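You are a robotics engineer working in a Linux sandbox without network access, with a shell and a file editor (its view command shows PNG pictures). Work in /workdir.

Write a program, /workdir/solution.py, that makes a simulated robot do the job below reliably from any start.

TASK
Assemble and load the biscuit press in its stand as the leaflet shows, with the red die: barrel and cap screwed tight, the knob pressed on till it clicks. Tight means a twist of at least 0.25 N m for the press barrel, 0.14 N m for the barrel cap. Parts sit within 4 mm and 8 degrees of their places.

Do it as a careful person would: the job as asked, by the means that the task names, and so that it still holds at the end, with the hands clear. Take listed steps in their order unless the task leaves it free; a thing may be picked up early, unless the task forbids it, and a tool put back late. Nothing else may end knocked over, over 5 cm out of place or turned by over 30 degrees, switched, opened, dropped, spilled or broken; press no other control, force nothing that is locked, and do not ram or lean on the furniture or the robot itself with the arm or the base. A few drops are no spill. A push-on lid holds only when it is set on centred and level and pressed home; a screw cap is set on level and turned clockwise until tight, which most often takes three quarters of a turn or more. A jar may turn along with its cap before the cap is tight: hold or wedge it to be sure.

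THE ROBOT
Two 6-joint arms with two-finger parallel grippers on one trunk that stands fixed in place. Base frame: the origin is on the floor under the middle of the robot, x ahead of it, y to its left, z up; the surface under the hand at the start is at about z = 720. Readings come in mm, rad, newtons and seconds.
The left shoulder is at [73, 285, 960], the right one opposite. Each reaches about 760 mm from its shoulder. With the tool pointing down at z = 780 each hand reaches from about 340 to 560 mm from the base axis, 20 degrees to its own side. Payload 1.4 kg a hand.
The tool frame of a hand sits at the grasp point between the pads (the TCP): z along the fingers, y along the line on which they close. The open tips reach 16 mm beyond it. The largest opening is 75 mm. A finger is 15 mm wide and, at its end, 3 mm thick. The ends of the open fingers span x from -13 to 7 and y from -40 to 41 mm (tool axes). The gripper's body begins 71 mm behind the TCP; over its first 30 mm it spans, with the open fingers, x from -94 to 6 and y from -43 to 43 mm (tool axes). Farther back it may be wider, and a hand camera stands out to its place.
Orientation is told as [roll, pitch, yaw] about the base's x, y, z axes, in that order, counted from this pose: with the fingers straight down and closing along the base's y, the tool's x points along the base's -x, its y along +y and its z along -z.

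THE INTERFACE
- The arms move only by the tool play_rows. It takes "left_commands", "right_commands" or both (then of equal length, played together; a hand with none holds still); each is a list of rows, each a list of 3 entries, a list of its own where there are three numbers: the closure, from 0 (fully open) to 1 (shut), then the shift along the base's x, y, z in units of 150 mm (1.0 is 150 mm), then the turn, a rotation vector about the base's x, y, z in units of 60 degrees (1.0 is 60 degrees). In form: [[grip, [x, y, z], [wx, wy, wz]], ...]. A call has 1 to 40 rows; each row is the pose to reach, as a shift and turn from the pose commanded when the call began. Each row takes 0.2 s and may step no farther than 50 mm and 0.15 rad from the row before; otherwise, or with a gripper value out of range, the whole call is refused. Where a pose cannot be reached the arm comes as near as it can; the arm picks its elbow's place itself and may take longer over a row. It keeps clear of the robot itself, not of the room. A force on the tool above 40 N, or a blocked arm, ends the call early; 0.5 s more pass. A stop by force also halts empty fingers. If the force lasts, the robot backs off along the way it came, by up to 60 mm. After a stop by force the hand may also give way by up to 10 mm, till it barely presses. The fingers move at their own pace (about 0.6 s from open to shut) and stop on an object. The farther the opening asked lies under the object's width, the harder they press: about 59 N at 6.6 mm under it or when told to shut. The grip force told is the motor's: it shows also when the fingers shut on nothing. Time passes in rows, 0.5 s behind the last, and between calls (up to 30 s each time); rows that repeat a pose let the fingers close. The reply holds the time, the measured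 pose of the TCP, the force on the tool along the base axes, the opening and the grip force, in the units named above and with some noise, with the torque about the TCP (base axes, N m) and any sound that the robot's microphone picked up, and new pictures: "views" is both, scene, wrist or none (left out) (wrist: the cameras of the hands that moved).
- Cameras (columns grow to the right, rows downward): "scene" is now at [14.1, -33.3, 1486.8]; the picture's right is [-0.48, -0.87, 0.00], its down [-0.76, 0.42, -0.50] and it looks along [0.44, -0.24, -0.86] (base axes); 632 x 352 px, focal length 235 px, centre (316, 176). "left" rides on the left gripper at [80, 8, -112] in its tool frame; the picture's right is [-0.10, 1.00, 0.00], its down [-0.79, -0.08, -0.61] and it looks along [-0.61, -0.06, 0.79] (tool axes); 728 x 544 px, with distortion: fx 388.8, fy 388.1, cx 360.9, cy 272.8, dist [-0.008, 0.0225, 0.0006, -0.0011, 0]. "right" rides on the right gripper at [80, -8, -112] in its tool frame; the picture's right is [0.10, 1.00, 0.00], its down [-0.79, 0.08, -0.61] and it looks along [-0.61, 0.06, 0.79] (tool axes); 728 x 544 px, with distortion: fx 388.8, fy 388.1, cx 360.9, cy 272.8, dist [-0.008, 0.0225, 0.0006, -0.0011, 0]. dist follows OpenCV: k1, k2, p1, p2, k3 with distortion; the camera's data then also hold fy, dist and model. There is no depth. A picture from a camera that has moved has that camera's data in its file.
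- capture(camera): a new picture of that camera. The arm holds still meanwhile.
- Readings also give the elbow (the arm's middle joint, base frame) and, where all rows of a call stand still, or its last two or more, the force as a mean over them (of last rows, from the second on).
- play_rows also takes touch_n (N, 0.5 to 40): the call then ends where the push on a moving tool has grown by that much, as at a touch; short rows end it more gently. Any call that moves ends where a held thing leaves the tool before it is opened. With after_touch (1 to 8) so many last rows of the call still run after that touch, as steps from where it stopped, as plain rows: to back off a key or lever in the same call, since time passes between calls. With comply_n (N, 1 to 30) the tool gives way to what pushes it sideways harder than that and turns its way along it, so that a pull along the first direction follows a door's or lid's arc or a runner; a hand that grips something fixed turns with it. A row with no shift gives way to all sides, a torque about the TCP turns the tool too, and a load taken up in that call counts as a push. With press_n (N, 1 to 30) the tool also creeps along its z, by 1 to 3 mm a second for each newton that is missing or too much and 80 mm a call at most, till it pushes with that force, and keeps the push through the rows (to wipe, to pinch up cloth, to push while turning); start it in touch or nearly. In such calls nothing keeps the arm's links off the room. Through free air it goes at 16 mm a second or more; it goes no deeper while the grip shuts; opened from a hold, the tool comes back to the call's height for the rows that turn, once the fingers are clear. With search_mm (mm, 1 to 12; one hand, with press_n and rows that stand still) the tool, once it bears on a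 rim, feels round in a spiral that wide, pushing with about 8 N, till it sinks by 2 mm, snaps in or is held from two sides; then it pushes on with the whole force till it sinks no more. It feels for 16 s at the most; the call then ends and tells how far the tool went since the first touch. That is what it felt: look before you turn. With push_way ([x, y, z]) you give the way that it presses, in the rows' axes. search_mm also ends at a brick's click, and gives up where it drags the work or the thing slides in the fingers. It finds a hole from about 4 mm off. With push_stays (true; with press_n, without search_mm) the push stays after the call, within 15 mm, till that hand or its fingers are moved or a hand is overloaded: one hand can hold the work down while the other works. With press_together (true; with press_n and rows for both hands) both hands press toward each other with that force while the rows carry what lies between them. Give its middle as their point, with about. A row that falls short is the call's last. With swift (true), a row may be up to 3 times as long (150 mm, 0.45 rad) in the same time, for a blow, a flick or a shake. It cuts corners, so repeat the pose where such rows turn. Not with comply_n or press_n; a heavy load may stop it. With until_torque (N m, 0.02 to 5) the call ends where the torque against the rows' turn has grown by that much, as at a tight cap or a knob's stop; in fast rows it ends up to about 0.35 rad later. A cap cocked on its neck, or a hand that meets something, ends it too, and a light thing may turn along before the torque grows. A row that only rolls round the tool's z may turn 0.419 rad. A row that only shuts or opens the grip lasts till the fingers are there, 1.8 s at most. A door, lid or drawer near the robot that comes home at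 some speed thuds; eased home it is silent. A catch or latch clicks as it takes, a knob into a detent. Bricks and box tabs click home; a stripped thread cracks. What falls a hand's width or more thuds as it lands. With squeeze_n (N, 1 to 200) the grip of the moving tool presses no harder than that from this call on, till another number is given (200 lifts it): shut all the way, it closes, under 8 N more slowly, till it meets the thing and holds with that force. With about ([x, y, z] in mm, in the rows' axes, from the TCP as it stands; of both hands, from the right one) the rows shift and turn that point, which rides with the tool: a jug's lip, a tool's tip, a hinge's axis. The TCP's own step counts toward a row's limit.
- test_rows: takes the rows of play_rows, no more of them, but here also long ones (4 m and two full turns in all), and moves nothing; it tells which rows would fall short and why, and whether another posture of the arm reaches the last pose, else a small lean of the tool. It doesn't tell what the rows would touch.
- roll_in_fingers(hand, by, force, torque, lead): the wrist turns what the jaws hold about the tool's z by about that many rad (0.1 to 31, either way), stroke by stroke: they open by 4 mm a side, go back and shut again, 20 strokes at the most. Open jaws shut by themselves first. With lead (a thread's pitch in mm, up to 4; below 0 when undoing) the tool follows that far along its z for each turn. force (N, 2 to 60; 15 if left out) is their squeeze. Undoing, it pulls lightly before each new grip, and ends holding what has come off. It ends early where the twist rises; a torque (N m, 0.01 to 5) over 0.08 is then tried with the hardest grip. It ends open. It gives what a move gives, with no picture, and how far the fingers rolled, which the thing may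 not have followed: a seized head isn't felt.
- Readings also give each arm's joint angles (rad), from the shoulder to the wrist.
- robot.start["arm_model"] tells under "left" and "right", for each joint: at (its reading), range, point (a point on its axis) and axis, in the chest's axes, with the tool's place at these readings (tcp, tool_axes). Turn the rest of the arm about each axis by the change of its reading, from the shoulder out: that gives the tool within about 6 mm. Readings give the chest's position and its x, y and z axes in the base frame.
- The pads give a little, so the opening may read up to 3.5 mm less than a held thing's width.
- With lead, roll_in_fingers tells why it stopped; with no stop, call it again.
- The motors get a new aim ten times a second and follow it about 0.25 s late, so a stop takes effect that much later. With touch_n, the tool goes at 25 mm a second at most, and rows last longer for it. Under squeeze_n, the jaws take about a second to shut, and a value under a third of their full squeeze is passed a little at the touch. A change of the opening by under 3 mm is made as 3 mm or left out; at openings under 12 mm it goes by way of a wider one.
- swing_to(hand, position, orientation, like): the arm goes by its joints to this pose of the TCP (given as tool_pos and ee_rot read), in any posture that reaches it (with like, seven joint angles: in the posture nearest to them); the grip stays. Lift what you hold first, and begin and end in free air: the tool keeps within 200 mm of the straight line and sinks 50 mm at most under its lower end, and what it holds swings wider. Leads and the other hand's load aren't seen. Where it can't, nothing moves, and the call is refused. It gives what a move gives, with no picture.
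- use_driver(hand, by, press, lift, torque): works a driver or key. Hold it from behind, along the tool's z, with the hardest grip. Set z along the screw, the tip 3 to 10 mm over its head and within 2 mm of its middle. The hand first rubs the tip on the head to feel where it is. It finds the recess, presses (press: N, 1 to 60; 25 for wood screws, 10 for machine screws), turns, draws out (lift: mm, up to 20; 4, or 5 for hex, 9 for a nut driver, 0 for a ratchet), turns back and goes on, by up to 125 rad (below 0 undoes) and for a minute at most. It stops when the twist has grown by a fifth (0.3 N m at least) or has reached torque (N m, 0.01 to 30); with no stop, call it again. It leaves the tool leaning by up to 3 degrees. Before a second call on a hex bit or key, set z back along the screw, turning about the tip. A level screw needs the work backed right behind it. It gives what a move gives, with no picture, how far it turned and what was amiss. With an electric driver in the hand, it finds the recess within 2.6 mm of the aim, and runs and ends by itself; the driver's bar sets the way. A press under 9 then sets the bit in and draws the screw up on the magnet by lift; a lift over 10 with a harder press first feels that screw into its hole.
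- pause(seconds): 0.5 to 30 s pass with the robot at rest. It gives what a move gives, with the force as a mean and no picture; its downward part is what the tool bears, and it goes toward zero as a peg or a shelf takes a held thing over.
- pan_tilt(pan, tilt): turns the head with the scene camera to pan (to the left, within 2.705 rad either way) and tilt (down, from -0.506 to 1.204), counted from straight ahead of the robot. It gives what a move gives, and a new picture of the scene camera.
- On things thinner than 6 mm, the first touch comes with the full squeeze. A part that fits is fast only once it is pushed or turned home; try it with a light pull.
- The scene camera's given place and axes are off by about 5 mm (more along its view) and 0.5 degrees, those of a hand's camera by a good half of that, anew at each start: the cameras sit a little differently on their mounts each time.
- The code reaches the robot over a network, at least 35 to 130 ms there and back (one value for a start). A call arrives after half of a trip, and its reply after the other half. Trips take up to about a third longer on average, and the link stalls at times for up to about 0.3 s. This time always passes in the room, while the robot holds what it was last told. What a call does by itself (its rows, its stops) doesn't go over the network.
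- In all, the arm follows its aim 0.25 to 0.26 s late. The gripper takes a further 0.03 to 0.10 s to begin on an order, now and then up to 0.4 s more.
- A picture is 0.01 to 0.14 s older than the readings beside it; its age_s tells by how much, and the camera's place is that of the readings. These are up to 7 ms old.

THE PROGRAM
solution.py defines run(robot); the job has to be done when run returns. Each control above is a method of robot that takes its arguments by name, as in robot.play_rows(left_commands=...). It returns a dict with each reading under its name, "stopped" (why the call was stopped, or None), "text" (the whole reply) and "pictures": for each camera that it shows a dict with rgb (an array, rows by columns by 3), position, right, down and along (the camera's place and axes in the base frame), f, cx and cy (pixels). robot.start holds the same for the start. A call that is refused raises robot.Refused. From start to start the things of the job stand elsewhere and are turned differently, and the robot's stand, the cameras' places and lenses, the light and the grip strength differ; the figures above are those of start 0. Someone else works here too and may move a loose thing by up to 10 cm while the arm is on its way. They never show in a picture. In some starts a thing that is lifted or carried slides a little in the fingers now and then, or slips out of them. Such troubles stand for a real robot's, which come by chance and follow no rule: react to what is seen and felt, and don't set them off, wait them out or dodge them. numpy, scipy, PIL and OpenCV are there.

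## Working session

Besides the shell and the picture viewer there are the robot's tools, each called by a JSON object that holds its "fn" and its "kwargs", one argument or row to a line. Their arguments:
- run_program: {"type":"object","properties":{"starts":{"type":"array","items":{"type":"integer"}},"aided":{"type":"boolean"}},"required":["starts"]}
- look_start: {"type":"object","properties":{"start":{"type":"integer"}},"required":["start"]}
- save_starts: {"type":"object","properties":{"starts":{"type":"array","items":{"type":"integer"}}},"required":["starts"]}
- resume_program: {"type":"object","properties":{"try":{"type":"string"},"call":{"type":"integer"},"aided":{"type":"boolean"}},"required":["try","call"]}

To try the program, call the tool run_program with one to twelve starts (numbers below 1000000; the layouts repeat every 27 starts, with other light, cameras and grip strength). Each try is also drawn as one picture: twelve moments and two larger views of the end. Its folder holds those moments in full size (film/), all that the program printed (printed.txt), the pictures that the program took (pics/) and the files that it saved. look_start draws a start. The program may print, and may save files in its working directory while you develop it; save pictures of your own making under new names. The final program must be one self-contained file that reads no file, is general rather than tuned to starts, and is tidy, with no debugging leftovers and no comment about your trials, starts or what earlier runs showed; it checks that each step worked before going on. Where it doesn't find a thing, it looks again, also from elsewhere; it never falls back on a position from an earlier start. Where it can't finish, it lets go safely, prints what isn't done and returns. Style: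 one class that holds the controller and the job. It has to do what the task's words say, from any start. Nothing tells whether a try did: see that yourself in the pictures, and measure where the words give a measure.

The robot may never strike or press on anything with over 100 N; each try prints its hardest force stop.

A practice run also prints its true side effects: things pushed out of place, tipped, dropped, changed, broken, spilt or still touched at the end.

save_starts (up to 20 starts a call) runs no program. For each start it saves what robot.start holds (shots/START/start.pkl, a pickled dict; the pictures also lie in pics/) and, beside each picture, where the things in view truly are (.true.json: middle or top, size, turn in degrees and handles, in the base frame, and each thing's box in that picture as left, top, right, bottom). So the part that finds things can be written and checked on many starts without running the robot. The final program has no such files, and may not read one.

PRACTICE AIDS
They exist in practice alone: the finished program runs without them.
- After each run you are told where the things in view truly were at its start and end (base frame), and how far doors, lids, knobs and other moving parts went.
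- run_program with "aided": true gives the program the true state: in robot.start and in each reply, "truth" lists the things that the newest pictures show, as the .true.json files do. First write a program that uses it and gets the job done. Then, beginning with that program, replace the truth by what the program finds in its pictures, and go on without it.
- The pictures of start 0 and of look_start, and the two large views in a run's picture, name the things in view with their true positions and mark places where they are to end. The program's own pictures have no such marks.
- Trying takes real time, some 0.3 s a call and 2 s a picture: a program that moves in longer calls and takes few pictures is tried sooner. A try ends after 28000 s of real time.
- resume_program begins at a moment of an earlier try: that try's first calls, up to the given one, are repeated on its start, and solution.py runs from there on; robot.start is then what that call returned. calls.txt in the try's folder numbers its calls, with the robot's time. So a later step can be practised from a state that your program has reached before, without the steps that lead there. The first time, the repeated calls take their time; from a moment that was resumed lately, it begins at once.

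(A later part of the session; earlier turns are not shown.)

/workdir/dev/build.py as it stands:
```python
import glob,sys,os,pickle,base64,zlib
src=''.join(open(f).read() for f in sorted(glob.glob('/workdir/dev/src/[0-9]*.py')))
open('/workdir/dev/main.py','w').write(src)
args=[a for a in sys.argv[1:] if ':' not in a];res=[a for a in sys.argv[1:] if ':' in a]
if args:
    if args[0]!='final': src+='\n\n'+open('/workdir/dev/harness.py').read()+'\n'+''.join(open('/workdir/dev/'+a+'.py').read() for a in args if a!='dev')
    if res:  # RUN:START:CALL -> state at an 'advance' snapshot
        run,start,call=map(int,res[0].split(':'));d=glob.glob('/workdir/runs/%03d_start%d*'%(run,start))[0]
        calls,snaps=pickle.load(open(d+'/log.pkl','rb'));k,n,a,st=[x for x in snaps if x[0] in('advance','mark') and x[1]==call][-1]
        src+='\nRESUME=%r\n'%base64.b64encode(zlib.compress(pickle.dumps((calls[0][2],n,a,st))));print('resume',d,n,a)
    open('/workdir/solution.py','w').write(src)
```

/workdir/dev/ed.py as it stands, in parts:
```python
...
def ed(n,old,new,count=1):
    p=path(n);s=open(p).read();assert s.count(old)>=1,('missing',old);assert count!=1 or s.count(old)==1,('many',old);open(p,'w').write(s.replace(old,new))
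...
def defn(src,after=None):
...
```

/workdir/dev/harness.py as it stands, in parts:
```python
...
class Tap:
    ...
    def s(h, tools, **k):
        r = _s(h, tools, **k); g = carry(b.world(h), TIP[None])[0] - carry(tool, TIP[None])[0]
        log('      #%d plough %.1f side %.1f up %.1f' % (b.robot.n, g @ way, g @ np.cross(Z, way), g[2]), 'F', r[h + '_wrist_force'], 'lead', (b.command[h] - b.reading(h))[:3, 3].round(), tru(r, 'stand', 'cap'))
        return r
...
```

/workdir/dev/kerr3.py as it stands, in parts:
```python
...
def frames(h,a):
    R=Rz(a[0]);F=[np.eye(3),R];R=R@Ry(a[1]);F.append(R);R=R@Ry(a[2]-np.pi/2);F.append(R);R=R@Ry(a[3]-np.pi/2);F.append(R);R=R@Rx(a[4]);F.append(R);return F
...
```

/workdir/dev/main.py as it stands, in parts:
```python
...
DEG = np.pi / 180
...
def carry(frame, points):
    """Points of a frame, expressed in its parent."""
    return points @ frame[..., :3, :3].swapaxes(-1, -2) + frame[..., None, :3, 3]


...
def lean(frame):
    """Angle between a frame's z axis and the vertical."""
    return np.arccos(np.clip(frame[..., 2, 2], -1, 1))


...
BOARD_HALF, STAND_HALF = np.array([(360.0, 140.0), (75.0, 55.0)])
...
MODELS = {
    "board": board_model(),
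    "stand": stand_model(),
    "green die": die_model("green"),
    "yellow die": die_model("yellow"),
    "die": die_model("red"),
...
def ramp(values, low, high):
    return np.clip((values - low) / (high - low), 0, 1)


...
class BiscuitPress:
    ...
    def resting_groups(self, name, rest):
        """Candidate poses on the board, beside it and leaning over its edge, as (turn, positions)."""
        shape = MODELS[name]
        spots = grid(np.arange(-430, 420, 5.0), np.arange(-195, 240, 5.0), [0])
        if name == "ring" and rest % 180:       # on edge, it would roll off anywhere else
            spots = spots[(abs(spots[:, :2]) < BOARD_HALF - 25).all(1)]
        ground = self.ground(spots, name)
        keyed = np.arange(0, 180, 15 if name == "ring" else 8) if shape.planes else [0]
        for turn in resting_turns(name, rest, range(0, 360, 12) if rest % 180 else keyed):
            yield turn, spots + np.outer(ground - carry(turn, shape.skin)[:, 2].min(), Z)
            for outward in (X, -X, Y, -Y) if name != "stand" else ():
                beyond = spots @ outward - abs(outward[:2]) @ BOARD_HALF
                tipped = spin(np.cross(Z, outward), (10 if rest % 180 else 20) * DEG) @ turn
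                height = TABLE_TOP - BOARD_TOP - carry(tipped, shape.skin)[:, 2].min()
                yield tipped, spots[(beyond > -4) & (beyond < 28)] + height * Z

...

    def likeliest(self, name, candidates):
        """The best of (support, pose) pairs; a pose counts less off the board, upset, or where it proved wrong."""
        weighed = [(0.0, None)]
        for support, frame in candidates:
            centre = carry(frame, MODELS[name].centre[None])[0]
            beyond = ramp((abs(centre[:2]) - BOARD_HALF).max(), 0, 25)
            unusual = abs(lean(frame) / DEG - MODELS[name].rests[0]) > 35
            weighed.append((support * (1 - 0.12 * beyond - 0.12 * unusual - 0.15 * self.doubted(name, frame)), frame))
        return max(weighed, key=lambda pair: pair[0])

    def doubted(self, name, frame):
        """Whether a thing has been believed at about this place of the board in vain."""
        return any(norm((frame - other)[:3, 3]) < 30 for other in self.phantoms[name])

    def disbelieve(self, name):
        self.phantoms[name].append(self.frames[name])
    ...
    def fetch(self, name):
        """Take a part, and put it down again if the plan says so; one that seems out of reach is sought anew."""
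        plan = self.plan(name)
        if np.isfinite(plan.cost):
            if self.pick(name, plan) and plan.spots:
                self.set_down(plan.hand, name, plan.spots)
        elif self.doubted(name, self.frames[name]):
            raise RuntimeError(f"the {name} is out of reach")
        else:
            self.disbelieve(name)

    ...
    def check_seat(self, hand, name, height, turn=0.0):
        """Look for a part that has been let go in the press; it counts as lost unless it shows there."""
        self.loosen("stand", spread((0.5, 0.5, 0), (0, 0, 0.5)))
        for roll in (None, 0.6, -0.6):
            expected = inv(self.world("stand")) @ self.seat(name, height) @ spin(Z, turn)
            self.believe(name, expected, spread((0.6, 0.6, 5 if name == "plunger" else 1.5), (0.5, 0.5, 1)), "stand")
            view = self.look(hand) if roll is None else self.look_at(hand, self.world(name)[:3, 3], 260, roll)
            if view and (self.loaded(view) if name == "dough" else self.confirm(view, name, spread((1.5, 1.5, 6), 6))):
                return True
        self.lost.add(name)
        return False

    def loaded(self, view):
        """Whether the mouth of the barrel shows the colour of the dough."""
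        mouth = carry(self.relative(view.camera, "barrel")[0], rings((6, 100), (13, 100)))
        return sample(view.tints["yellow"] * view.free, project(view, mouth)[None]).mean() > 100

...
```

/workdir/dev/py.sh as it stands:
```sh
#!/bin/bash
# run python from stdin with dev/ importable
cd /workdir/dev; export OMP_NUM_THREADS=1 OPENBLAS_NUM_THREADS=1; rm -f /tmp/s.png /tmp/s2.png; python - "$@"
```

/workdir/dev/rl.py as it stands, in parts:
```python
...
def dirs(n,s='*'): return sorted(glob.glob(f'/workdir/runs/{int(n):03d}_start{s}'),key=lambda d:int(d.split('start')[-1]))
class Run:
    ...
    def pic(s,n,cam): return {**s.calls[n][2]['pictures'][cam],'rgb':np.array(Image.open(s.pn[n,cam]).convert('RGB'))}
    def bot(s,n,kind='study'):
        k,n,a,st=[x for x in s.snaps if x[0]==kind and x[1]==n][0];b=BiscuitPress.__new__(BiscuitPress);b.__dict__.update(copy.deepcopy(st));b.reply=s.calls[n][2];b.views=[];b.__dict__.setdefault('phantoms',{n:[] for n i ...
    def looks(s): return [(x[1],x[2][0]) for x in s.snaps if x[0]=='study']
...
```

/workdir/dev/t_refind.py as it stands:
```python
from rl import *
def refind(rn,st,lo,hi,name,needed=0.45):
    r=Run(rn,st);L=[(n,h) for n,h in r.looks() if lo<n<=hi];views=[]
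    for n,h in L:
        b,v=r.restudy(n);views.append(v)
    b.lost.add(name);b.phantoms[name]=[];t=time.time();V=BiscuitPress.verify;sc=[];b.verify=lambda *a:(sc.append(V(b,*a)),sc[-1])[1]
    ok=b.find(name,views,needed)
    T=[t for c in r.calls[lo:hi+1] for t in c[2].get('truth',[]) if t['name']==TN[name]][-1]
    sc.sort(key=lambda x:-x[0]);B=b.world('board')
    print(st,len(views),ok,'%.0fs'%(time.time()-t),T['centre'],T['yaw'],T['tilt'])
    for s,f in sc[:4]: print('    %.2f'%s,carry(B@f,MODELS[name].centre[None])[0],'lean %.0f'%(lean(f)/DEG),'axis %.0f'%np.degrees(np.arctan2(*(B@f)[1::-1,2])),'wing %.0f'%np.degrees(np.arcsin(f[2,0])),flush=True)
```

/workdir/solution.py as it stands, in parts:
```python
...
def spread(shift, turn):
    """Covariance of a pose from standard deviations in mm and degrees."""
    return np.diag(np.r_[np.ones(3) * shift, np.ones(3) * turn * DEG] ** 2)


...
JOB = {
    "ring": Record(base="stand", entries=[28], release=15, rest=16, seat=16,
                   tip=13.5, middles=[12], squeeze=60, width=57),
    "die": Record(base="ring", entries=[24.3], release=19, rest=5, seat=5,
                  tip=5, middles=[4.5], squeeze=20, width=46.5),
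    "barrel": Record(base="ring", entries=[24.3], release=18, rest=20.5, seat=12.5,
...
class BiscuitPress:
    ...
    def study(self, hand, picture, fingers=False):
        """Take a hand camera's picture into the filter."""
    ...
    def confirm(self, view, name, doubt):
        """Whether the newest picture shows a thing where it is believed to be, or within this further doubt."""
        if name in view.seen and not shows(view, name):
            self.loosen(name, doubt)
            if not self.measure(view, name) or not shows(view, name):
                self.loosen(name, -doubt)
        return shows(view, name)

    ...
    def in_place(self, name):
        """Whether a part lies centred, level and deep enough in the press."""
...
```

```bash
cd /workdir
cd dev; python build.py >/dev/null; timeout 560 ./py.sh <<'E'
from rl import *
for d in dirs(53):
    r=Run(d);out=[]
    for n,h in r.looks():
        b,(h,f)=r.bot(n)
        for name in JOB:
            if b.parents.get(name)=='stand' and name!='dough' and abs(b.cov[b.slots[name],b.slots[name]][0,0]-0.36)<1e-9:
                v=b.study(h,r.pic(n,h),f);s0=v.seen.get(name)
                ok=b.confirm(v,name,spread((1.5,1.5,6),6));s1=v.seen.get(name)
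                out.append('%s@%d %s%s'%(name,n,'%.2f'%s0.support if s0 else 'None','' if s1 is s0 else '->%.2f %s'%(s1.support,'IN' if b.in_place(name) else 'off')))
    print(r.start,' | '.join(out),flush=True)
E
```

```text
27 ring@56 0.82 | die@87 0.83 | barrel@146 0.77 | barrel@228 0.70 | plunger@288 0.62 | cap@315 0.80 | cap@399 0.91 | plunger@433 0.65 | knob@488 0.74
43 ring@101 0.74 | die@124 0.70 | barrel@160 0.74 | barrel@264 0.68 | plunger@322 0.68 | cap@349 0.45 | cap@494 0.45 | plunger@529 0.67 | knob@588 0.80
66 ring@78 0.84 | die@102 0.75 | barrel@127 0.66 | barrel@210 0.70 | plunger@264 0.61 | cap@289 0.83 | cap@367 0.87 | plunger@400 0.56 | knob@457 0.73
67 ring@57 0.77 | die@84 0.65 | barrel@111 0.80 | barrel@198 0.76 | plunger@250 0.63 | cap@276 0.90 | cap@357 0.86 | plunger@389 0.66 | knob@447 0.75
70 ring@86 0.76 | die@113 0.70 | barrel@131 0.08->0.49 off | barrel@135 0.12->0.18 IN | barrel@137 0.08->0.13 IN | barrel@139 0.27->0.57 off | barrel@142 0.08->0.40 off | barrel@146 0.32->0.37 off | barrel@148 0.10->0.11 IN | barrel@150 0.22->0.55 off | barrel@153 0.16->0.32 IN | barrel@155 0.08->0.10 IN | barrel@157 0.21->0.54 off | barrel@164 0.17->0.42 off | barrel@166 0.09->0.13 IN | barrel@168 0.20->0.52 off | barrel@171 0.16->0.19 IN | barrel@173 0.10->0.10 IN | barrel@175 0.21->0.55 off | barrel@178 0.11->0.23 IN | barrel@180 0.08->0.11 IN | barrel@182 0.24->0.53 off | barrel@185 0.22->0.44 off | barrel@188 0.07->0.09 IN | barrel@190 0.08->0.14 IN | barrel@192 0.20->0.54 off | barrel@195 0.19->0.37 off | barrel@197 0.09->0.14 IN | barrel@199 0.23->0.55 off | barrel@202 0.14->0.35 off | barrel@204 0.09->0.12 IN | barrel@206 0.25->0.51 off | barrel@209 0.11->0.49 off | barrel@213 0.24->0.36 off | barrel@215 0.09->0.13 IN | barrel@217 0.19->0.52 off |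 barrel@220 0.06->0.43 off | barrel@222 0.09->0.13 IN | barrel@224 0.22->0.52 off | barrel@227 0.06->0.38 off | barrel@229 0.08->0.13 IN | barrel@231 0.24->0.53 off | barrel@235 0.22->0.21 IN | barrel@237 0.12->0.32 IN | barrel@239 0.09->0.20 IN | barrel@241 None | barrel@243 None | barrel@245 None | barrel@247 None | barrel@249 None | barrel@252 None | barrel@254 None | barrel@256 None | barrel@303 0.75 | barrel@409 0.83 | plunger@461 0.62 | cap@583 0.88 | cap@682 0.33->0.33 IN | cap@684 0.84 | plunger@716 0.77 | knob@770 0.82
76 ring@62 0.61 | die@105 0.51 | barrel@155 0.65 | barrel@257 0.69 | plunger@313 0.76 | cap@344 0.82 | cap@427 0.77 | plunger@461 0.62 | knob@540 0.77
124 ring@157 0.70 | die@208 0.64 | barrel@238 0.65 | barrel@336 0.65 | plunger@392 0.65 | cap@498 0.52 | cap@659 0.47 | plunger@694 0.68 | knob@757 0.74
139 ring@76 0.84 | die@102 0.72 | barrel@128 0.80 | barrel@214 0.76 | plunger@282 0.72 | cap@316 0.88 | cap@399 0.90 | plunger@433 0.72 | knob@488 0.76
```

```bash
cd /workdir/dev; cat ed.py; cat py.sh; cat ../runs/053_start124/printed.txt | head -40; timeout 560 ./py.sh <<'E'
import sys
sys.argv=['x','53','124,70,43']; exec(open('t_find.py').read())
from t_refind import *
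refind(53,124,423,442,'cap')
E
```

```text
"ed(file, old, new) and defn(file, source of a def replacing the one of the same name)"
import re,glob
def path(n): return glob.glob('/workdir/dev/src/%s*.py'%n)[0]
def ed(n,old,new,count=1):
    p=path(n);s=open(p).read();assert s.count(old)>=1,('missing',old);assert count!=1 or s.count(old)==1,('many',old);open(p,'w').write(s.replace(old,new))
def span(s,name,ind):
    m=re.search(r'^%sdef %s\('%(ind,name),s,re.M)
    if not m: return None
    e=re.search(r'\n\n+(?= {0,%d}\S)|\n*\Z'%len(ind),s[m.start():]);return m.start(),m.start()+e.start()
def defn(src,after=None):
    src=src.strip('\n');ind,name=re.match(r'( *)def (\w+)',src).groups()
    for p in sorted(glob.glob('/workdir/dev/src/*.py')):
        s=open(p).read();sp=span(s,name,ind)
        if sp: open(p,'w').write(s[:sp[0]]+src+s[sp[1]:]);return
    for p in sorted(glob.glob('/workdir/dev/src/*.py')):
        s=open(p).read();sp=after and span(s,after,ind)
        if sp: open(p,'w').write(s[:sp[1]]+('\n\n' if ind else '\n\n\n')+src+s[sp[1]:]);return
    raise KeyError(name)
def rm(name,ind='    '):
    for p in sorted(glob.glob('/workdir/dev/src/*.py')):
        s=open(p).read();sp=span(s,name,ind)
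        if sp: open(p,'w').write(s[:sp[0]].rstrip('\n')+s[sp[1]:]);return
    raise KeyError(name)
#!/bin/bash
# run python from stdin with dev/ importable
cd /workdir/dev; export OMP_NUM_THREADS=1 OPENBLAS_NUM_THREADS=1; rm -f /tmp/s.png /tmp/s2.png; python - "$@"
Looking for the cap again.
Looking for the die again.
Looking for the cap again.
Looking for the cap again.
Looking for the knob again.
The press is assembled and loaded: the barrel stood 0.57 N m, the cap stood 0.42 N m, and the knob clicked.
053_start43 47s gre 0.82/0.00 | yel 0.79/0.31 | die 0.83/0.29 | kno 0.73/0.00 | dou 0.82/0.32 | cap 0.57/0.48 | bar 0.58/0.36 | rin 0.65/0.29 | plu 0.67/0.19
053_start70 32s gre 0.80/0.00 | yel 0.82/0.33 | die 0.81/0.28 | kno 0.72/0.00 | dou 0.81/0.20 | cap 0.59/0.52 | bar 0.61/0.38 | rin 0.70/0.45 | plu 0.68/0.18
053_start124 36s gre 0.83/0.17 | yel 0.83/0.28 | die 0.83/0.28 | kno 0.73/0.00 | dou 0.82/0.16 | cap 0.63/0.55 BAD [-481.6    1.    -3.6] 23 | bar 0.55/0.41 | rin 0.69/0.27 | plu 0.68/0.00
124 8 True 11s [596.0, -307.0, 737.0] -46.0 16
    0.74 [625.  179.6 731.5] lean 39 axis -2 wing -0
    0.69 [625.6 179.7 731.4] lean 142 axis 179 wing -0
    0.59 [622.4  19.4 737.5] lean 39 axis -0 wing 1
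    0.55 [621.4   7.1 738.4] lean 39 axis -0 wing 1
```

```bash
cd /workdir/dev; ./py.sh <<'E'
from ed import *
ed(5,'''        if name == "ring" and rest % 180:       # on edge, it would roll off anywhere else''','''        if name in ("ring", "cap") and rest % 180:      # on edge, they would roll off anywhere else''')
defn('''
    def likeliest(self, name, candidates):
        """The best of (support, pose) pairs.

        A pose counts less off the board, upset, leaning as it cannot rest by itself, or where it proved wrong.
        """
        weighed = [(0.0, None)]
        for support, frame in candidates:
            centre = carry(frame, MODELS[name].centre[None])[0]
            beyond = ramp((abs(centre[:2]) - BOARD_HALF).max(), 0, 25)
            leans = abs(lean(frame) / DEG - MODELS[name].rests)
            doubt = 0.12 * beyond + 0.12 * (leans[0] > 35) + 0.3 * ramp(leans.min(), 24, 34)
            weighed.append((support * (1 - doubt - 0.15 * bool(self.disproved(name, frame))), frame))
        return max(weighed, key=lambda pair: pair[0])
''')
ed(5,'''    def doubted(self, name, frame):
        """Whether a thing has been believed at about this place of the board in vain."""
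        return any(norm''','''    def disproved(self, name, frame):
        """How often a thing has been believed at about this place in vain."""
        return sum(norm''')
ed(8,'elif self.doubted(name, self.frames[name]):','elif self.disproved(name, self.frames[name]):')
ed(8,'''            if view and (self.loaded(view) if name == "dough" else self.confirm(view, name, spread((1.5, 1.5, 6), 6))):
''','''            askew = spread((1.5, 1.5, 6), 6) * (self.disproved(name, expected) < 2)
            if view and (self.loaded(view) if name == "dough" else self.confirm(view, name, askew)):
''')
E
grep -n doubted src/*.py; python build.py; timeout 560 ./py.sh <<'E'
import sys
sys.argv=['x','53']; exec(open('t_find.py').read())
from t_refind import *
refind(53,124,423,442,'cap')
E
```

```text
src/8_job.py:147:        """A picture must show the press. If little of it fits, the arm is doubted too; if nothing does, it is lost."""
053_start27 31s gre 0.82/0.00 | yel 0.91/0.34 | die 0.77/0.27 | kno 0.82/0.23 | dou 0.87/0.17 | cap 0.63/0.34 | bar 0.76/0.29 | rin 0.80/0.25 | plu 0.73/0.28
053_start43 46s gre 0.82/0.00 | yel 0.79/0.31 | die 0.82/0.30 | kno 0.73/0.00 | dou 0.82/0.27 | cap 0.57/0.28 | bar 0.57/0.32 | rin 0.65/0.25 | plu 0.67/0.20
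053_start66 31s gre 0.81/0.00 | yel 0.90/0.35 | die 0.85/0.33 | kno 0.78/0.08 | dou 0.90/0.24 | cap 0.55/0.21 | bar 0.68/0.28 | rin 0.76/0.21 | plu 0.71/0.27
053_start67 25s gre 0.82/0.00 | yel 0.85/0.34 | die 0.75/0.27 | kno 0.80/0.19 | dou 0.88/0.17 | cap 0.63/0.31 | bar 0.71/0.39 | rin 0.73/0.30 | plu 0.67/0.18
053_start70 31s gre 0.80/0.00 | yel 0.82/0.32 | die 0.81/0.29 | kno 0.72/0.00 | dou 0.81/0.21 | cap 0.58/0.21 | bar 0.61/0.38 | rin 0.70/0.36 | plu 0.68/0.19
053_start76 58s gre 0.74/0.00 | yel 0.86/0.26 | die 0.69/0.25 | kno 0.75/0.27 | dou 0.82/0.13 | cap 0.61/0.29 | bar 0.66/0.56 | rin 0.50/0.31 | plu 0.72/0.21
053_start124 34s gre 0.83/0.19 | yel 0.83/0.30 | die 0.83/0.27 | kno 0.73/0.00 | dou 0.81/0.16 | cap 0.56/0.38 | bar 0.53/0.41 | rin 0.69/0.19 | plu 0.68/0.00
053_start139 46s gre 0.78/0.00 | yel 0.87/0.33 | die 0.77/0.28 | kno 0.77/0.00 | dou 0.83/0.16 | cap 0.69/0.21 | bar 0.68/0.36 | rin 0.68/0.24 | plu 0.64/0.29
124 8 True 5s [596.0, -307.0, 737.0] -46.0 16
    0.69 [625.5 180.6 731.5] lean 141 axis 179 wing -1
    0.58 [622.8  19.9 737. ] lean 40 axis -0 wing 1
    0.54 [ 605.  -302.9  738.4] lean 15 axis -1 wing 0
    0.54 [622.2   4.  737.7] lean 39 axis 0 wing 1
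```

```bash
cd /workdir; python dev/build.py final; awk 'length>120' solution.py | wc -l; python -c "import ast;ast.parse(open('solution.py').read())"; diff solution.py dev/final_052.py; cp solution.py dev/final_054.py; rm -rf dev/src_054; cp -r dev/src dev/src_054; df -h /workdir | tail -1
```

```text
0
1005c1005
<         if name in ("ring", "cap") and rest % 180:      # on edge, they would roll off anywhere else
---
>         if name == "ring" and rest % 180:       # on edge, it would roll off anywhere else
1051,1054c1051
<         """The best of (support, pose) pairs.
< 
<         A pose counts less off the board, upset, leaning as it cannot rest by itself, or where it proved wrong.
<         """
---
>         """The best of (support, pose) pairs; a pose counts less off the board, upset, or where it proved wrong."""
1059,1061c1056,1057
<             leans = abs(lean(frame) / DEG - MODELS[name].rests)
<             doubt = 0.12 * beyond + 0.12 * (leans[0] > 35) + 0.3 * ramp(leans.min(), 24, 34)
<             weighed.append((support * (1 - doubt - 0.15 * bool(self.disproved(name, frame))), frame))
---
>             unusual = abs(lean(frame) / DEG - MODELS[name].rests[0]) > 35
>             weighed.append((support * (1 - 0.12 * beyond - 0.12 * unusual - 0.15 * self.doubted(name, frame)), frame))
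1064,1066c1060,1062
<     def disproved(self, name, frame):
<         """How often a thing has been believed at about this place in vain."""
<         return sum(norm((frame - other)[:3, 3]) < 30 for other in self.phantoms[name])
---
>     def doubted(self, name, frame):
>         """Whether a thing has been believed at about this place of the board in vain."""
>         return any(norm((frame - other)[:3, 3]) < 30 for other in self.phantoms[name])
1694c1690
<         elif self.disproved(name, self.frames[name]):
---
>         elif self.doubted(name, self.frames[name]):
1896,1897c1892
<             askew = spread((1.5, 1.5, 6), 6) * (self.disproved(name, expected) < 2)
<             if view and (self.loaded(view) if name == "dough" else self.confirm(view, name, askew)):
---
>             if view and (self.loaded(view) if name == "dough" else self.confirm(view, name, spread((1.5, 1.5, 6), 6))):
/dev/vda        252G  4.1G   78G   6% /
```

{"fn": "run_program", "kwargs": {
  "starts": [127,128,129,130,131,132,134,135,136,138,140,151]
}}

```text
start 127: the program ran to its end; ended at 2400 s after 1076 calls; force stops 0; side effects: none; picture: runs/054_start127/film.png
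truly, at the start (base frame, mm): press stand middle [481.0, 103.0, 744.0], turned -125.0 degrees; winged nose ring middle [424.0, 355.0, 742.0], turned 177.0 degrees; flower die middle [446.0, 254.0, 734.0], turned -75.0 degrees; dough log middle [505.0, -30.0, 765.0], turned -156.0 degrees; plunger middle [715.0, -251.0, 758.0], turned -158.0 degrees; press barrel middle [679.0, 93.0, 757.0], turned -34.0 degrees; barrel cap middle [546.0, -160.0, 739.0], turned -169.0 degrees; plunger knob middle [440.0, -196.0, 744.0], turned 19.0 degrees; white prep board middle [546.0, 35.0, 725.0], turned -88.0 degrees; clover die middle [541.0, 300.0, 734.0], turned -88.0 degrees; ring die middle [622.0, 278.0, 734.0], turned -88.0 degrees
truly, at the end (base frame, mm): press stand middle [481.0, 103.0, 744.0], turned -125.0 degrees; winged nose ring middle [499.0, 91.0, 785.0], turned -130.0 degrees; flower die middle [497.0, 92.0, 786.0], turned -129.0 degrees; plunger middle [576.0, 19.0, 758.0], turned -121.0 degrees; press barrel middle [535.0, 57.0, 773.0], turned 114.0 degrees; barrel cap middle [572.0, 22.0, 760.0], turned 38.0 degrees; plunger knob middle [440.0, -196.0, 744.0], turned 19.0 degrees; sugared doughnut middle [578.0, -519.0, 888.0]; clover die middle [541.0, 300.0, 734.0], turned -88.0 degrees; sugared doughnut middle [580.0, -638.0, 888.0]; doughnut tray middle [625.0, -580.0, 878.0], turned -90.0 degrees; cooking apple middle [521.0, -474.0, 666.0], turned -8.0 degrees; sugared doughnut middle [670.0, -521.0, 888.0]
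truly, parts that move: pasta roller crank turns from 0 (shut) to 360 (open) degrees: -0 at the start, -0 to -0 on the way, -0 at the end; cooking apple basket slides from 0 (shut) to 250 (open) mm: 0 at the start, 0 to 0 on the way, 0 at the end
Looking for the plunger again.
Looking for the stand again.
Looking for the green die again.
Looking for the yellow die again.
Looking for the green die again.
Looking for the yellow die again.
Looking for the green die again.
Looking for the yellow die again.
Looking for the knob again.
Recovering from a stop: left hand out of reach, approached as far as the arm can.
Looking for the yellow die again.
Looking for the green die again.
Looking for the yellow die again.
Looking for the knob again.
Looking for the green die again.
Looking for the yellow die again.
Looking for the knob again.
Recovering from a stop: the stand has moved.
Looking for the stand again.
Looking for the green die again.
Looking for the knob again.
Recovering from a stop: the stand has moved.
Looking for the stand again.
Looking for the green die again.
Not done: fitting the cap, knob (it failed at every attempt).

start 128: the program ran to its end; ended at 1135 s after 496 calls; force stops 0; side effects: none; picture: runs/054_start128/film.png
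truly, at the start (base frame, mm): press stand middle [554.0, -127.0, 744.0], turned 71.0 degrees; winged nose ring middle [414.0, -7.0, 742.0], turned 112.0 degrees; flower die middle [384.0, 217.0, 733.0], turned 38.0 degrees; dough log middle [601.0, -256.0, 765.0], turned -116.0 degrees; plunger middle [421.0, -191.0, 763.0], turned -107.0 degrees; press barrel middle [631.0, 33.0, 757.0], turned -109.0 degrees; barrel cap middle [525.0, -268.0, 739.0], turned 161.0 degrees; plunger knob middle [514.0, -364.0, 744.0], turned 36.0 degrees; white prep board middle [526.0, -106.0, 725.0], turned -91.0 degrees; clover die middle [533.0, 159.0, 734.0], turned -91.0 degrees; ring die middle [613.0, 133.0, 734.0], turned -91.0 degrees
truly, at the end (base frame, mm): press stand middle [555.0, -127.0, 744.0], turned 70.0 degrees; winged nose ring middle [555.0, -127.0, 758.0], turned 70.0 degrees; plunger middle [555.0, -127.0, 862.0], turned -131.0 degrees; press barrel middle [555.0, -127.0, 809.0], turned 65.0 degrees; barrel cap middle [555.0, -127.0, 857.0], turned 55.0 degrees; plunger knob middle [555.0, -127.0, 898.0], turned 93.0 degrees; sugared doughnut middle [528.0, -669.0, 888.0]; clover die middle [533.0, 159.0, 734.0], turned -91.0 degrees
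truly, parts that move: pasta roller crank turns from 0 (shut) to 360 (open) degrees: -0 at the start, -0 to -0 on the way, -0 at the end; cooking apple basket slides from 0 (shut) to 250 (open) mm: 0 at the start, 0 to 0 on the way, 0 at the end
The press is assembled and loaded: the barrel stood 0.58 N m, the cap stood 0.46 N m, and the knob clicked.

start 129: the program ran to its end; ended at 1433 s after 638 calls; force stops 0; side effects: none; picture: runs/054_start129/film.png
truly, at the start (base frame, mm): press stand middle [541.0, 60.0, 744.0], turned -139.0 degrees; winged nose ring middle [250.0, 112.0, 742.0], turned -29.0 degrees; flower die middle [335.0, 19.0, 734.0], turned -120.0 degrees; dough log middle [400.0, 102.0, 765.0], turned 86.0 degrees; plunger middle [587.0, -73.0, 763.0], turned -147.0 degrees; press barrel middle [394.0, -42.0, 757.0], turned 167.0 degrees; barrel cap middle [430.0, 205.0, 739.0], turned -156.0 degrees; plunger knob middle [666.0, -182.0, 744.0], turned -145.0 degrees; ring die middle [308.0, 296.0, 734.0], turned -45.0 degrees; clover die middle [234.0, 257.0, 734.0], turned -45.0 degrees; white prep board middle [417.0, 66.0, 725.0], turned -45.0 degrees; biscuit press leaflet middle [629.0, 416.0, 1006.0], turned -44.0 degrees
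truly, at the end (base frame, mm): press stand middle [541.0, 59.0, 744.0], turned -140.0 degrees; winged nose ring middle [541.0, 60.0, 758.0], turned 40.0 degrees; plunger middle [541.0, 59.0, 862.0], turned -107.0 degrees; press barrel middle [541.0, 60.0, 809.0], turned 60.0 degrees; barrel cap middle [541.0, 60.0, 857.0], turned -38.0 degrees; plunger knob middle [541.0, 59.0, 898.0], turned -91.0 degrees; ring die middle [309.0, 296.0, 734.0], turned -45.0 degrees; clover die middle [234.0, 257.0, 734.0], turned -45.0 degrees; biscuit press leaflet middle [629.0, 416.0, 1006.0], turned -44.0 degrees; white prep board middle [417.0, 65.0, 725.0], turned -45.0 degrees
truly, parts that move: pasta roller crank turns from 0 (shut) to 360 (open) degrees: -0 at the start, -0 to -0 on the way, -0 at the end; cooking apple basket slides from 0 (shut) to 250 (open) mm: 0 at the start, 0 to 0 on the way, 0 at the end
Looking for the barrel again.
The press is assembled and loaded: the barrel stood 0.78 N m, the cap stood 0.45 N m, and the knob clicked.

start 130: the program ran to its end; ended at 1269 s after 525 calls; force stops 0; side effects: none; picture: runs/054_start130/film.png
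truly, at the start (base frame, mm): press stand middle [501.0, 74.0, 744.0], turned 120.0 degrees; winged nose ring middle [306.0, 123.0, 742.0], turned 126.0 degrees; flower die middle [363.0, 32.0, 734.0], turned 167.0 degrees; dough log middle [438.0, -51.0, 765.0], turned -60.0 degrees; plunger middle [549.0, -164.0, 763.0], turned -26.0 degrees; press barrel middle [590.0, -26.0, 757.0], turned 126.0 degrees; barrel cap middle [636.0, 149.0, 739.0], turned 132.0 degrees; plunger knob middle [754.0, -128.0, 744.0], turned -98.0 degrees; clover die middle [319.0, 283.0, 734.0], turned -47.0 degrees; ring die middle [394.0, 320.0, 734.0], turned -47.0 degrees; white prep board middle [497.0, 87.0, 725.0], turned -47.0 degrees; biscuit press leaflet middle [665.0, 429.0, 1006.0], turned -47.0 degrees; green prep board middle [537.0, 113.0, 590.0], turned -45.0 degrees
truly, at the end (base frame, mm): press stand middle [501.0, 74.0, 744.0], turned 119.0 degrees; winged nose ring middle [501.0, 74.0, 758.0], turned 119.0 degrees; plunger middle [502.0, 74.0, 862.0], turned -60.0 degrees; press barrel middle [501.0, 74.0, 809.0], turned -134.0 degrees; barrel cap middle [501.0, 74.0, 857.0], turned -80.0 degrees; plunger knob middle [502.0, 74.0, 898.0], turned 153.0 degrees; clover die middle [319.0, 283.0, 734.0], turned -47.0 degrees; ring die middle [394.0, 320.0, 734.0], turned -47.0 degrees; biscuit press leaflet middle [665.0, 429.0, 1006.0], turned -47.0 degrees; white prep board middle [497.0, 87.0, 725.0], turned -47.0 degrees
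truly, parts that move: pasta roller crank turns from 0 (shut) to 360 (open) degrees: -0 at the start, -0 to -0 on the way, -0 at the end; cooking apple basket slides from 0 (shut) to 250 (open) mm: 0 at the start, 0 to 0 on the way, 0 at the end
Looking for the barrel again.
Looking for the cap again.
The press is assembled and loaded: the barrel stood 0.71 N m, the cap stood 0.51 N m, and the knob clicked.

start 131: the program ran to its end; ended at 1149 s after 489 calls; force stops 0; side effects: none; picture: runs/054_start131/film.png
truly, at the start (base frame, mm): press stand middle [470.0, -111.0, 744.0], turned 143.0 degrees; winged nose ring middle [254.0, -91.0, 739.0], turned -77.0 degrees; flower die middle [324.0, 243.0, 734.0], turned 14.0 degrees; dough log middle [521.0, -240.0, 765.0], turned -173.0 degrees; plunger middle [531.0, -446.0, 763.0], turned 5.0 degrees; press barrel middle [539.0, 40.0, 757.0], turned 17.0 degrees; barrel cap middle [311.0, -262.0, 739.0], turned -78.0 degrees; plunger knob middle [450.0, -338.0, 744.0], turned -5.0 degrees; white prep board middle [405.0, -100.0, 725.0], turned -90.0 degrees; clover die middle [410.0, 165.0, 734.0], turned -90.0 degrees; ring die middle [490.0, 140.0, 734.0], turned -90.0 degrees; sugared doughnut middle [428.0, -669.0, 888.0]
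truly, at the end (base frame, mm): press stand middle [470.0, -111.0, 744.0], turned 142.0 degrees; winged nose ring middle [470.0, -111.0, 758.0], turned 142.0 degrees; plunger middle [470.0, -111.0, 862.0], turned 118.0 degrees; press barrel middle [470.0, -111.0, 809.0], turned -156.0 degrees; barrel cap middle [470.0, -111.0, 857.0], turned -158.0 degrees; plunger knob middle [470.0, -111.0, 898.0], turned 4.0 degrees; sugared doughnut middle [428.0, -669.0, 888.0]; clover die middle [410.0, 165.0, 734.0], turned -90.0 degrees; sugared doughnut middle [520.0, -671.0, 888.0]; white prep board middle [405.0, -100.0, 725.0], turned -90.0 degrees; ring die middle [490.0, 140.0, 734.0], turned -90.0 degrees; doughnut tray middle [475.0, -730.0, 878.0], turned -90.0 degrees; cooking apple middle [371.0, -624.0, 666.0], turned -8.0 degrees
truly, parts that move: pasta roller crank turns from 0 (shut) to 360 (open) degrees: -0 at the start, -0 to -0 on the way, -0 at the end; pasta roller front roll turns from 0 (shut) to 360 (open) degrees: 0 at the start, 0 to 0 on the way, 0 at the end; cooking apple basket slides from 0 (shut) to 250 (open) mm: 0 at the start, 0 to 0 on the way, 0 at the end
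Looking for the knob again.
The press is assembled and loaded: the barrel stood 0.58 N m, the cap stood 0.43 N m, and the knob clicked.

start 132: the program ran to its end; ended at 1069 s after 486 calls; force stops 0; side effects: none; picture: runs/054_start132/film.png
truly, at the start (base frame, mm): press stand middle [461.0, -52.0, 744.0], turned -68.0 degrees; winged nose ring middle [573.0, 132.0, 742.0], turned -153.0 degrees; flower die middle [357.0, 80.0, 734.0], turned -84.0 degrees; dough log middle [582.0, -136.0, 765.0], turned -123.0 degrees; plunger middle [520.0, -284.0, 763.0], turned -118.0 degrees; press barrel middle [339.0, 304.0, 757.0], turned -83.0 degrees; barrel cap middle [337.0, -270.0, 739.0], turned -73.0 degrees; plunger knob middle [328.0, -124.0, 744.0], turned 170.0 degrees; white prep board middle [471.0, 39.0, 725.0], turned -91.0 degrees; sugared doughnut middle [478.0, -519.0, 888.0]; sugared doughnut middle [570.0, -521.0, 888.0]; cooking apple middle [421.0, -474.0, 666.0], turned -8.0 degrees; doughnut tray middle [525.0, -580.0, 878.0], turned -90.0 degrees; cooking apple middle [535.0, -467.0, 666.0], turned 2.0 degrees; clover die middle [482.0, 304.0, 734.0], turned -91.0 degrees; ring die middle [561.0, 277.0, 734.0], turned -91.0 degrees
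truly, at the end (base frame, mm): press stand middle [461.0, -52.0, 744.0], turned -68.0 degrees; winged nose ring middle [461.0, -52.0, 758.0], turned 111.0 degrees; plunger middle [461.0, -52.0, 862.0], turned -6.0 degrees; press barrel middle [461.0, -52.0, 809.0], turned -39.0 degrees; barrel cap middle [461.0, -52.0, 857.0], turned 137.0 degrees; plunger knob middle [461.0, -52.0, 898.0], turned 161.0 degrees; sugared doughnut middle [478.0, -519.0, 888.0]; clover die middle [482.0, 304.0, 734.0], turned -91.0 degrees; sugared doughnut middle [570.0, -521.0, 888.0]; doughnut tray middle [525.0, -580.0, 878.0], turned -90.0 degrees; sugared doughnut middle [480.0, -638.0, 888.0]; cooking apple middle [421.0, -474.0, 666.0], turned -8.0 degrees; ring die middle [562.0, 277.0, 734.0], turned -91.0 degrees; sugared doughnut middle [571.0, -638.0, 888.0]; cooking apple middle [429.0, -567.0, 666.0], turned -29.0 degrees; cooking apple middle [535.0, -467.0, 666.0], turned 2.0 degrees
truly, parts that move: pasta roller crank turns from 0 (shut) to 360 (open) degrees: -0 at the start, -0 to -0 on the way, -0 at the end; cooking apple basket slides from 0 (shut) to 250 (open) mm: 0 at the start, 0 to 0 on the way, 0 at the end
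The press is assembled and loaded: the barrel stood 0.67 N m, the cap stood 0.65 N m, and the knob clicked.

start 134: the program ran to its end; ended at 1276 s after 600 calls; force stops 0; side effects: none; picture: runs/054_start134/film.png
truly, at the start (base frame, mm): press stand middle [542.0, -115.0, 744.0], turned 155.0 degrees; winged nose ring middle [303.0, -105.0, 742.0], turned -73.0 degrees; flower die middle [446.0, 132.0, 734.0], turned -13.0 degrees; dough log middle [381.0, -417.0, 765.0], turned 73.0 degrees; plunger middle [457.0, -289.0, 763.0], turned 178.0 degrees; press barrel middle [359.0, 272.0, 757.0], turned 124.0 degrees; barrel cap middle [300.0, -358.0, 739.0], turned -19.0 degrees; plunger knob middle [377.0, -190.0, 744.0], turned -3.0 degrees; white prep board middle [428.0, -62.0, 725.0], turned -90.0 degrees; clover die middle [434.0, 203.0, 734.0], turned -90.0 degrees; ring die middle [514.0, 178.0, 734.0], turned -90.0 degrees; sugared doughnut middle [428.0, -619.0, 888.0]; pasta roller crank middle [753.0, -295.0, 928.0], turned to -0.0 degrees (shut 0.0, open 360.0)
truly, at the end (base frame, mm): press stand middle [543.0, -116.0, 744.0], turned 154.0 degrees; winged nose ring middle [542.0, -116.0, 758.0], turned -27.0 degrees; plunger middle [543.0, -116.0, 862.0], turned 106.0 degrees; press barrel middle [542.0, -116.0, 809.0], turned -24.0 degrees; barrel cap middle [542.0, -116.0, 857.0], turned -80.0 degrees; plunger knob middle [543.0, -116.0, 898.0], turned -18.0 degrees; sugared doughnut middle [428.0, -619.0, 888.0]; clover die middle [434.0, 203.0, 734.0], turned -90.0 degrees; sugared doughnut middle [520.0, -621.0, 888.0]; doughnut tray middle [475.0, -680.0, 878.0], turned -90.0 degrees; cooking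 apple middle [371.0, -574.0, 666.0], turned -8.0 degrees; ring die middle [514.0, 178.0, 734.0], turned -90.0 degrees; sugared doughnut middle [430.0, -738.0, 888.0]; white prep board middle [428.0, -62.0, 725.0], turned -90.0 degrees; cooking apple middle [485.0, -567.0, 666.0], turned 2.0 degrees
truly, parts that move: pasta roller crank turns from 0 (shut) to 360 (open) degrees: -0 at the start, -0 to -0 on the way, -0 at the end; pasta roller front roll turns from 0 (shut) to 360 (open) degrees: 0 at the start, 0 to 0 on the way, 0 at the end; pasta roller back roll turns from 0 (shut) to 360 (open) degrees: -0 at the start, -0 to -0 on the way, -0 at the end; cooking apple basket slides from 0 (shut) to 250 (open) mm: 0 at the start, 0 to 0 on the way, 0 at the end
Looking for the die again.
Looking for the knob again.
The press is assembled and loaded: the barrel stood 0.55 N m, the cap stood 0.36 N m, and the knob clicked.

start 135: the program ran to its end; ended at 1186 s after 520 calls; force stops 0; side effects: none; picture: runs/054_start135/film.png
truly, at the start (base frame, mm): press stand middle [442.0, -84.0, 744.0], turned -93.0 degrees; winged nose ring middle [384.0, 39.0, 742.0], turned 2.0 degrees; flower die middle [336.0, 129.0, 734.0], turned 169.0 degrees; dough log middle [389.0, -201.0, 765.0], turned -147.0 degrees; plunger middle [325.0, -392.0, 763.0], turned -177.0 degrees; press barrel middle [561.0, -61.0, 757.0], turned -162.0 degrees; barrel cap middle [488.0, -455.0, 737.0], turned -56.0 degrees; plunger knob middle [525.0, -244.0, 744.0], turned -163.0 degrees; white prep board middle [462.0, -85.0, 725.0], turned -93.0 degrees; clover die middle [479.0, 179.0, 734.0], turned -93.0 degrees; sugared doughnut middle [478.0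, -669.0, 888.0]; ring die middle [558.0, 151.0, 734.0], turned -93.0 degrees; sugared doughnut middle [570.0, -671.0, 888.0]; cooking apple middle [421.0, -624.0, 666.0], turned -8.0 degrees; pasta roller crank middle [803.0, -345.0, 928.0], turned to -0.0 degrees (shut 0.0, open 360.0); doughnut tray middle [525.0, -730.0, 878.0], turned -90.0 degrees
truly, at the end (base frame, mm): press stand middle [442.0, -84.0, 744.0], turned -93.0 degrees; winged nose ring middle [442.0, -84.0, 758.0], turned 86.0 degrees; plunger middle [443.0, -85.0, 862.0], turned -165.0 degrees; press barrel middle [442.0, -84.0, 809.0], turned 63.0 degrees; barrel cap middle [442.0, -84.0, 857.0], turned 162.0 degrees; plunger knob middle [443.0, -85.0, 898.0], turned -86.0 degrees; clover die middle [480.0, 179.0, 734.0], turned -93.0 degrees; sugared doughnut middle [478.0, -669.0, 888.0]; ring die middle [558.0, 151.0, 734.0], turned -93.0 degrees; sugared doughnut middle [570.0, -671.0, 888.0]; white prep board middle [462.0, -85.0, 725.0], turned -93.0 degrees; cooking apple middle [421.0, -624.0, 666.0], turned -8.0 degrees
truly, parts that move: pasta roller crank turns from 0 (shut) to 360 (open) degrees: -0 at the start, -0 to -0 on the way, -0 at the end; cooking apple basket slides from 0 (shut) to 250 (open) mm: 0 at the start, 0 to 0 on the way, 0 at the end
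Looking for the barrel again.
Looking for the cap again.
The press is assembled and loaded: the barrel stood 0.55 N m, the cap stood 0.42 N m, and the knob clicked.

start 136: the program ran to its end; ended at 1293 s after 545 calls; force stops 0; side effects: none; picture: runs/054_start136/film.png
truly, at the start (base frame, mm): press stand middle [296.0, -8.0, 744.0], turned -167.0 degrees; winged nose ring middle [313.0, 127.0, 742.0], turned -9.0 degrees; flower die middle [426.0, 102.0, 734.0], turned -98.0 degrees; dough log middle [467.0, 23.0, 765.0], turned -104.0 degrees; plunger middle [304.0, -336.0, 763.0], turned 12.0 degrees; press barrel middle [196.0, 217.0, 751.0], turned -117.0 degrees; barrel cap middle [217.0, -135.0, 738.0], turned -98.0 degrees; plunger knob middle [500.0, -329.0, 744.0], turned -105.0 degrees; white prep board middle [361.0, -43.0, 725.0], turned -89.0 degrees; clover die middle [360.0, 222.0, 734.0], turned -89.0 degrees; ring die middle [441.0, 199.0, 734.0], turned -89.0 degrees; pasta roller crank middle [703.0, -295.0, 928.0], turned to -0.0 degrees (shut 0.0, open 360.0); sugared doughnut middle [378.0, -619.0, 888.0]; sugared doughnut middle [470.0, -621.0, 888.0]
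truly, at the end (base frame, mm): press stand middle [296.0, -8.0, 744.0], turned -168.0 degrees; winged nose ring middle [296.0, -8.0, 758.0], turned -169.0 degrees; plunger middle [295.0, -7.0, 862.0], turned 69.0 degrees; press barrel middle [296.0, -8.0, 809.0], turned 157.0 degrees; barrel cap middle [296.0, -8.0, 857.0], turned 119.0 degrees; plunger knob middle [295.0, -7.0, 898.0], turned 46.0 degrees; sugared doughnut middle [378.0, -619.0, 888.0]; clover die middle [360.0, 222.0, 734.0], turned -89.0 degrees; sugared doughnut middle [470.0, -621.0, 888.0]; ring die middle [441.0, 199.0, 734.0], turned -89.0 degrees; doughnut tray middle [425.0, -680.0, 878.0], turned -90.0 degrees; sugared doughnut middle [380.0, -738.0, 888.0]; cooking apple middle [321.0, -574.0, 666.0], turned -8.0 degrees; cooking apple middle [435.0, -567.0, 666.0], turned 2.0 degrees; sugared doughnut middle [471.0, -738.0, 888.0]; pasta roller crank middle [703.0, -295.0, 928.0], turned to -0.0 degrees (shut 0.0, open 360.0)
truly, parts that move: pasta roller crank turns from 0 (shut) to 360 (open) degrees: -0 at the start, -0 to -0 on the way, -0 at the end
Recovering from a stop: stopped in row 6 (left hand): the held thing left the tool; the commanded pose is now the measured one.
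Looking for the barrel again.
Recovering from a stop: stopped in row 1 (left hand): the held thing left the tool; the commanded pose is now the measured one.
Looking for the ring again.
The press is assembled and loaded: the barrel stood 0.80 N m, the cap stood 0.41 N m, and the knob clicked.

start 138: the program ran to its end; ended at 1064 s after 459 calls; force stops 0; side effects: none; picture: runs/054_start138/film.png
truly, at the start (base frame, mm): press stand middle [419.0, -108.0, 744.0], turned -92.0 degrees; winged nose ring middle [374.0, 34.0, 742.0], turned -125.0 degrees; flower die middle [345.0, 208.0, 734.0], turned 113.0 degrees; dough log middle [429.0, -336.0, 765.0], turned -103.0 degrees; plunger middle [348.0, -222.0, 763.0], turned -124.0 degrees; press barrel middle [532.0, -6.0, 757.0], turned 60.0 degrees; barrel cap middle [525.0, -241.0, 739.0], turned 9.0 degrees; plunger knob middle [551.0, -126.0, 744.0], turned -156.0 degrees; white prep board middle [439.0, -109.0, 725.0], turned -92.0 degrees; clover die middle [452.0, 156.0, 734.0], turned -92.0 degrees; ring die middle [531.0, 129.0, 734.0], turned -92.0 degrees; pasta roller crank middle [753.0, -345.0, 928.0], turned to -0.0 degrees (shut 0.0, open 360.0)
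truly, at the end (base frame, mm): press stand middle [419.0, -108.0, 744.0], turned -92.0 degrees; winged nose ring middle [419.0, -108.0, 758.0], turned -93.0 degrees; plunger middle [420.0, -109.0, 862.0], turned -100.0 degrees; press barrel middle [419.0, -108.0, 809.0], turned 37.0 degrees; barrel cap middle [419.0, -108.0, 857.0], turned -111.0 degrees; plunger knob middle [420.0, -109.0, 898.0], turned -136.0 degrees; sugared doughnut middle [428.0, -669.0, 888.0]; clover die middle [452.0, 156.0, 734.0], turned -92.0 degrees; sugared doughnut middle [520.0, -671.0, 888.0]; white prep board middle [439.0, -109.0, 725.0], turned -92.0 degrees; doughnut tray middle [475.0, -730.0, 878.0], turned -90.0 degrees; cooking apple middle [371.0, -624.0, 666.0], turned -8.0 degrees; ring die middle [531.0, 129.0, 734.0], turned -92.0 degrees
truly, parts that move: pasta roller crank turns from 0 (shut) to 360 (open) degrees: -0 at the start, -0 to -0 on the way, -0 at the end
Looking for the barrel again.
Looking for the die again.
The press is assembled and loaded: the barrel stood 0.60 N m, the cap stood 0.47 N m, and the knob clicked.

start 140: the program ran to its end; ended at 1233 s after 521 calls; force stops 0; side effects: none; picture: runs/054_start140/film.png
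truly, at the start (base frame, mm): press stand middle [450.0, 0.0, 744.0], turned -105.0 degrees; winged nose ring middle [268.0, 139.0, 741.0], turned 87.0 degrees; flower die middle [270.0, 308.0, 734.0], turned -82.0 degrees; dough log middle [512.0, -272.0, 765.0], turned 65.0 degrees; plunger middle [445.0, -216.0, 763.0], turned 95.0 degrees; press barrel middle [449.0, 228.0, 757.0], turned -8.0 degrees; barrel cap middle [309.0, -87.0, 739.0], turned -113.0 degrees; plunger knob middle [375.0, -176.0, 744.0], turned 22.0 degrees; white prep board middle [415.0, 55.0, 725.0], turned -88.0 degrees; clover die middle [411.0, 320.0, 734.0], turned -88.0 degrees; ring die middle [491.0, 298.0, 734.0], turned -88.0 degrees; pasta roller crank middle [753.0, -195.0, 928.0], turned to -0.0 degrees (shut 0.0, open 360.0); biscuit press leaflet middle [764.0, 195.0, 1005.0], turned -88.0 degrees
truly, at the end (base frame, mm): press stand middle [450.0, 0.0, 744.0], turned -105.0 degrees; winged nose ring middle [450.0, 1.0, 758.0], turned -106.0 degrees; plunger middle [449.0, 1.0, 862.0], turned 113.0 degrees; press barrel middle [450.0, 1.0, 809.0], turned -19.0 degrees; barrel cap middle [450.0, 1.0, 857.0], turned 61.0 degrees; plunger knob middle [449.0, 1.0, 898.0], turned 9.0 degrees; sugared doughnut middle [428.0, -519.0, 888.0]; clover die middle [411.0, 320.0, 734.0], turned -88.0 degrees; sugared doughnut middle [520.0, -521.0, 888.0]; doughnut tray middle [475.0, -580.0, 878.0], turned -90.0 degrees; sugared doughnut middle [430.0, -638.0, 888.0]; ring die middle [491.0, 298.0, 734.0], turned -88.0 degrees; cooking apple middle [371.0, -474.0, 666.0], turned -8.0 degrees; sugared doughnut middle [521.0, -638.0, 888.0]; cooking apple middle [379.0, -567.0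, 666.0], turned -29.0 degrees; cooking apple middle [485.0, -467.0, 666.0], turned 2.0 degrees
truly, parts that move: pasta roller crank turns from 0 (shut) to 360 (open) degrees: -0 at the start, -0 to -0 on the way, -0 at the end; cooking apple basket slides from 0 (shut) to 250 (open) mm: 0 at the start, 0 to 0 on the way, 0 at the end
Looking for the barrel again.
Recovering from a stop: stopped in row 9 (right hand): the held thing left the tool; the commanded pose is now the measured one.
Looking for the dough again.
Looking for the dough again.
The press is assembled and loaded: the barrel stood 0.48 N m, the cap stood 0.44 N m, and the knob clicked.

start 151: the program ran to its end; ended at 806 s after 334 calls; force stops 0; side effects: none; picture: runs/054_start151/film.png
truly, at the start (base frame, mm): press stand middle [564.0, -151.0, 744.0], turned 136.0 degrees; winged nose ring middle [442.0, 33.0, 742.0], turned 4.0 degrees; flower die middle [364.0, -44.0, 734.0], turned -99.0 degrees; dough log middle [515.0, -432.0, 765.0], turned 8.0 degrees; plunger middle [386.0, -184.0, 763.0], turned -64.0 degrees; press barrel middle [561.0, 18.0, 757.0], turned -69.0 degrees; barrel cap middle [595.0, -307.0, 737.0], turned -47.0 degrees; plunger knob middle [386.0, -388.0, 744.0], turned 38.0 degrees; white prep board middle [454.0, -96.0, 725.0], turned -92.0 degrees; clover die middle [470.0, 168.0, 734.0], turned -92.0 degrees; ring die middle [549.0, 140.0, 734.0], turned -92.0 degrees; cooking apple middle [421.0, -624.0, 666.0], turned -8.0 degrees
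truly, at the end (base frame, mm): press stand middle [564.0, -151.0, 744.0], turned 136.0 degrees; winged nose ring middle [565.0, -151.0, 758.0], turned -44.0 degrees; dough log middle [566.0, -151.0, 794.0], turned 27.0 degrees; plunger middle [513.0, -198.0, 751.0], turned 113.0 degrees; press barrel middle [565.0, -151.0, 809.0], turned -133.0 degrees; barrel cap middle [595.0, -307.0, 737.0], turned -46.0 degrees; plunger knob middle [386.0, -388.0, 744.0], turned 38.0 degrees; sugared doughnut middle [478.0, -669.0, 888.0]; clover die middle [470.0, 168.0, 734.0], turned -92.0 degrees; white prep board middle [454.0, -96.0, 725.0], turned -92.0 degrees; sugared doughnut middle [570.0, -671.0, 888.0]; cooking apple middle [421.0, -624.0, 666.0], turned -8.0 degrees
truly, parts that move: pasta roller crank turns from 0 (shut) to 360 (open) degrees: -0 at the start, -0 to -0 on the way, -0 at the end; cooking apple basket slides from 0 (shut) to 250 (open) mm: 0 at the start, 0 to 0 on the way, 0 at the end; pasta roller front roll turns from 0 (shut) to 360 (open) degrees: 0 at the start, 0 to 0 on the way, 0 at the end
Recovering from a stop: stopped in row 12 (right hand): the held thing left the tool; the commanded pose is now the measured one.
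Looking for the plunger again.
Not done: fitting the plunger, cap, knob (the plunger was not found).
```

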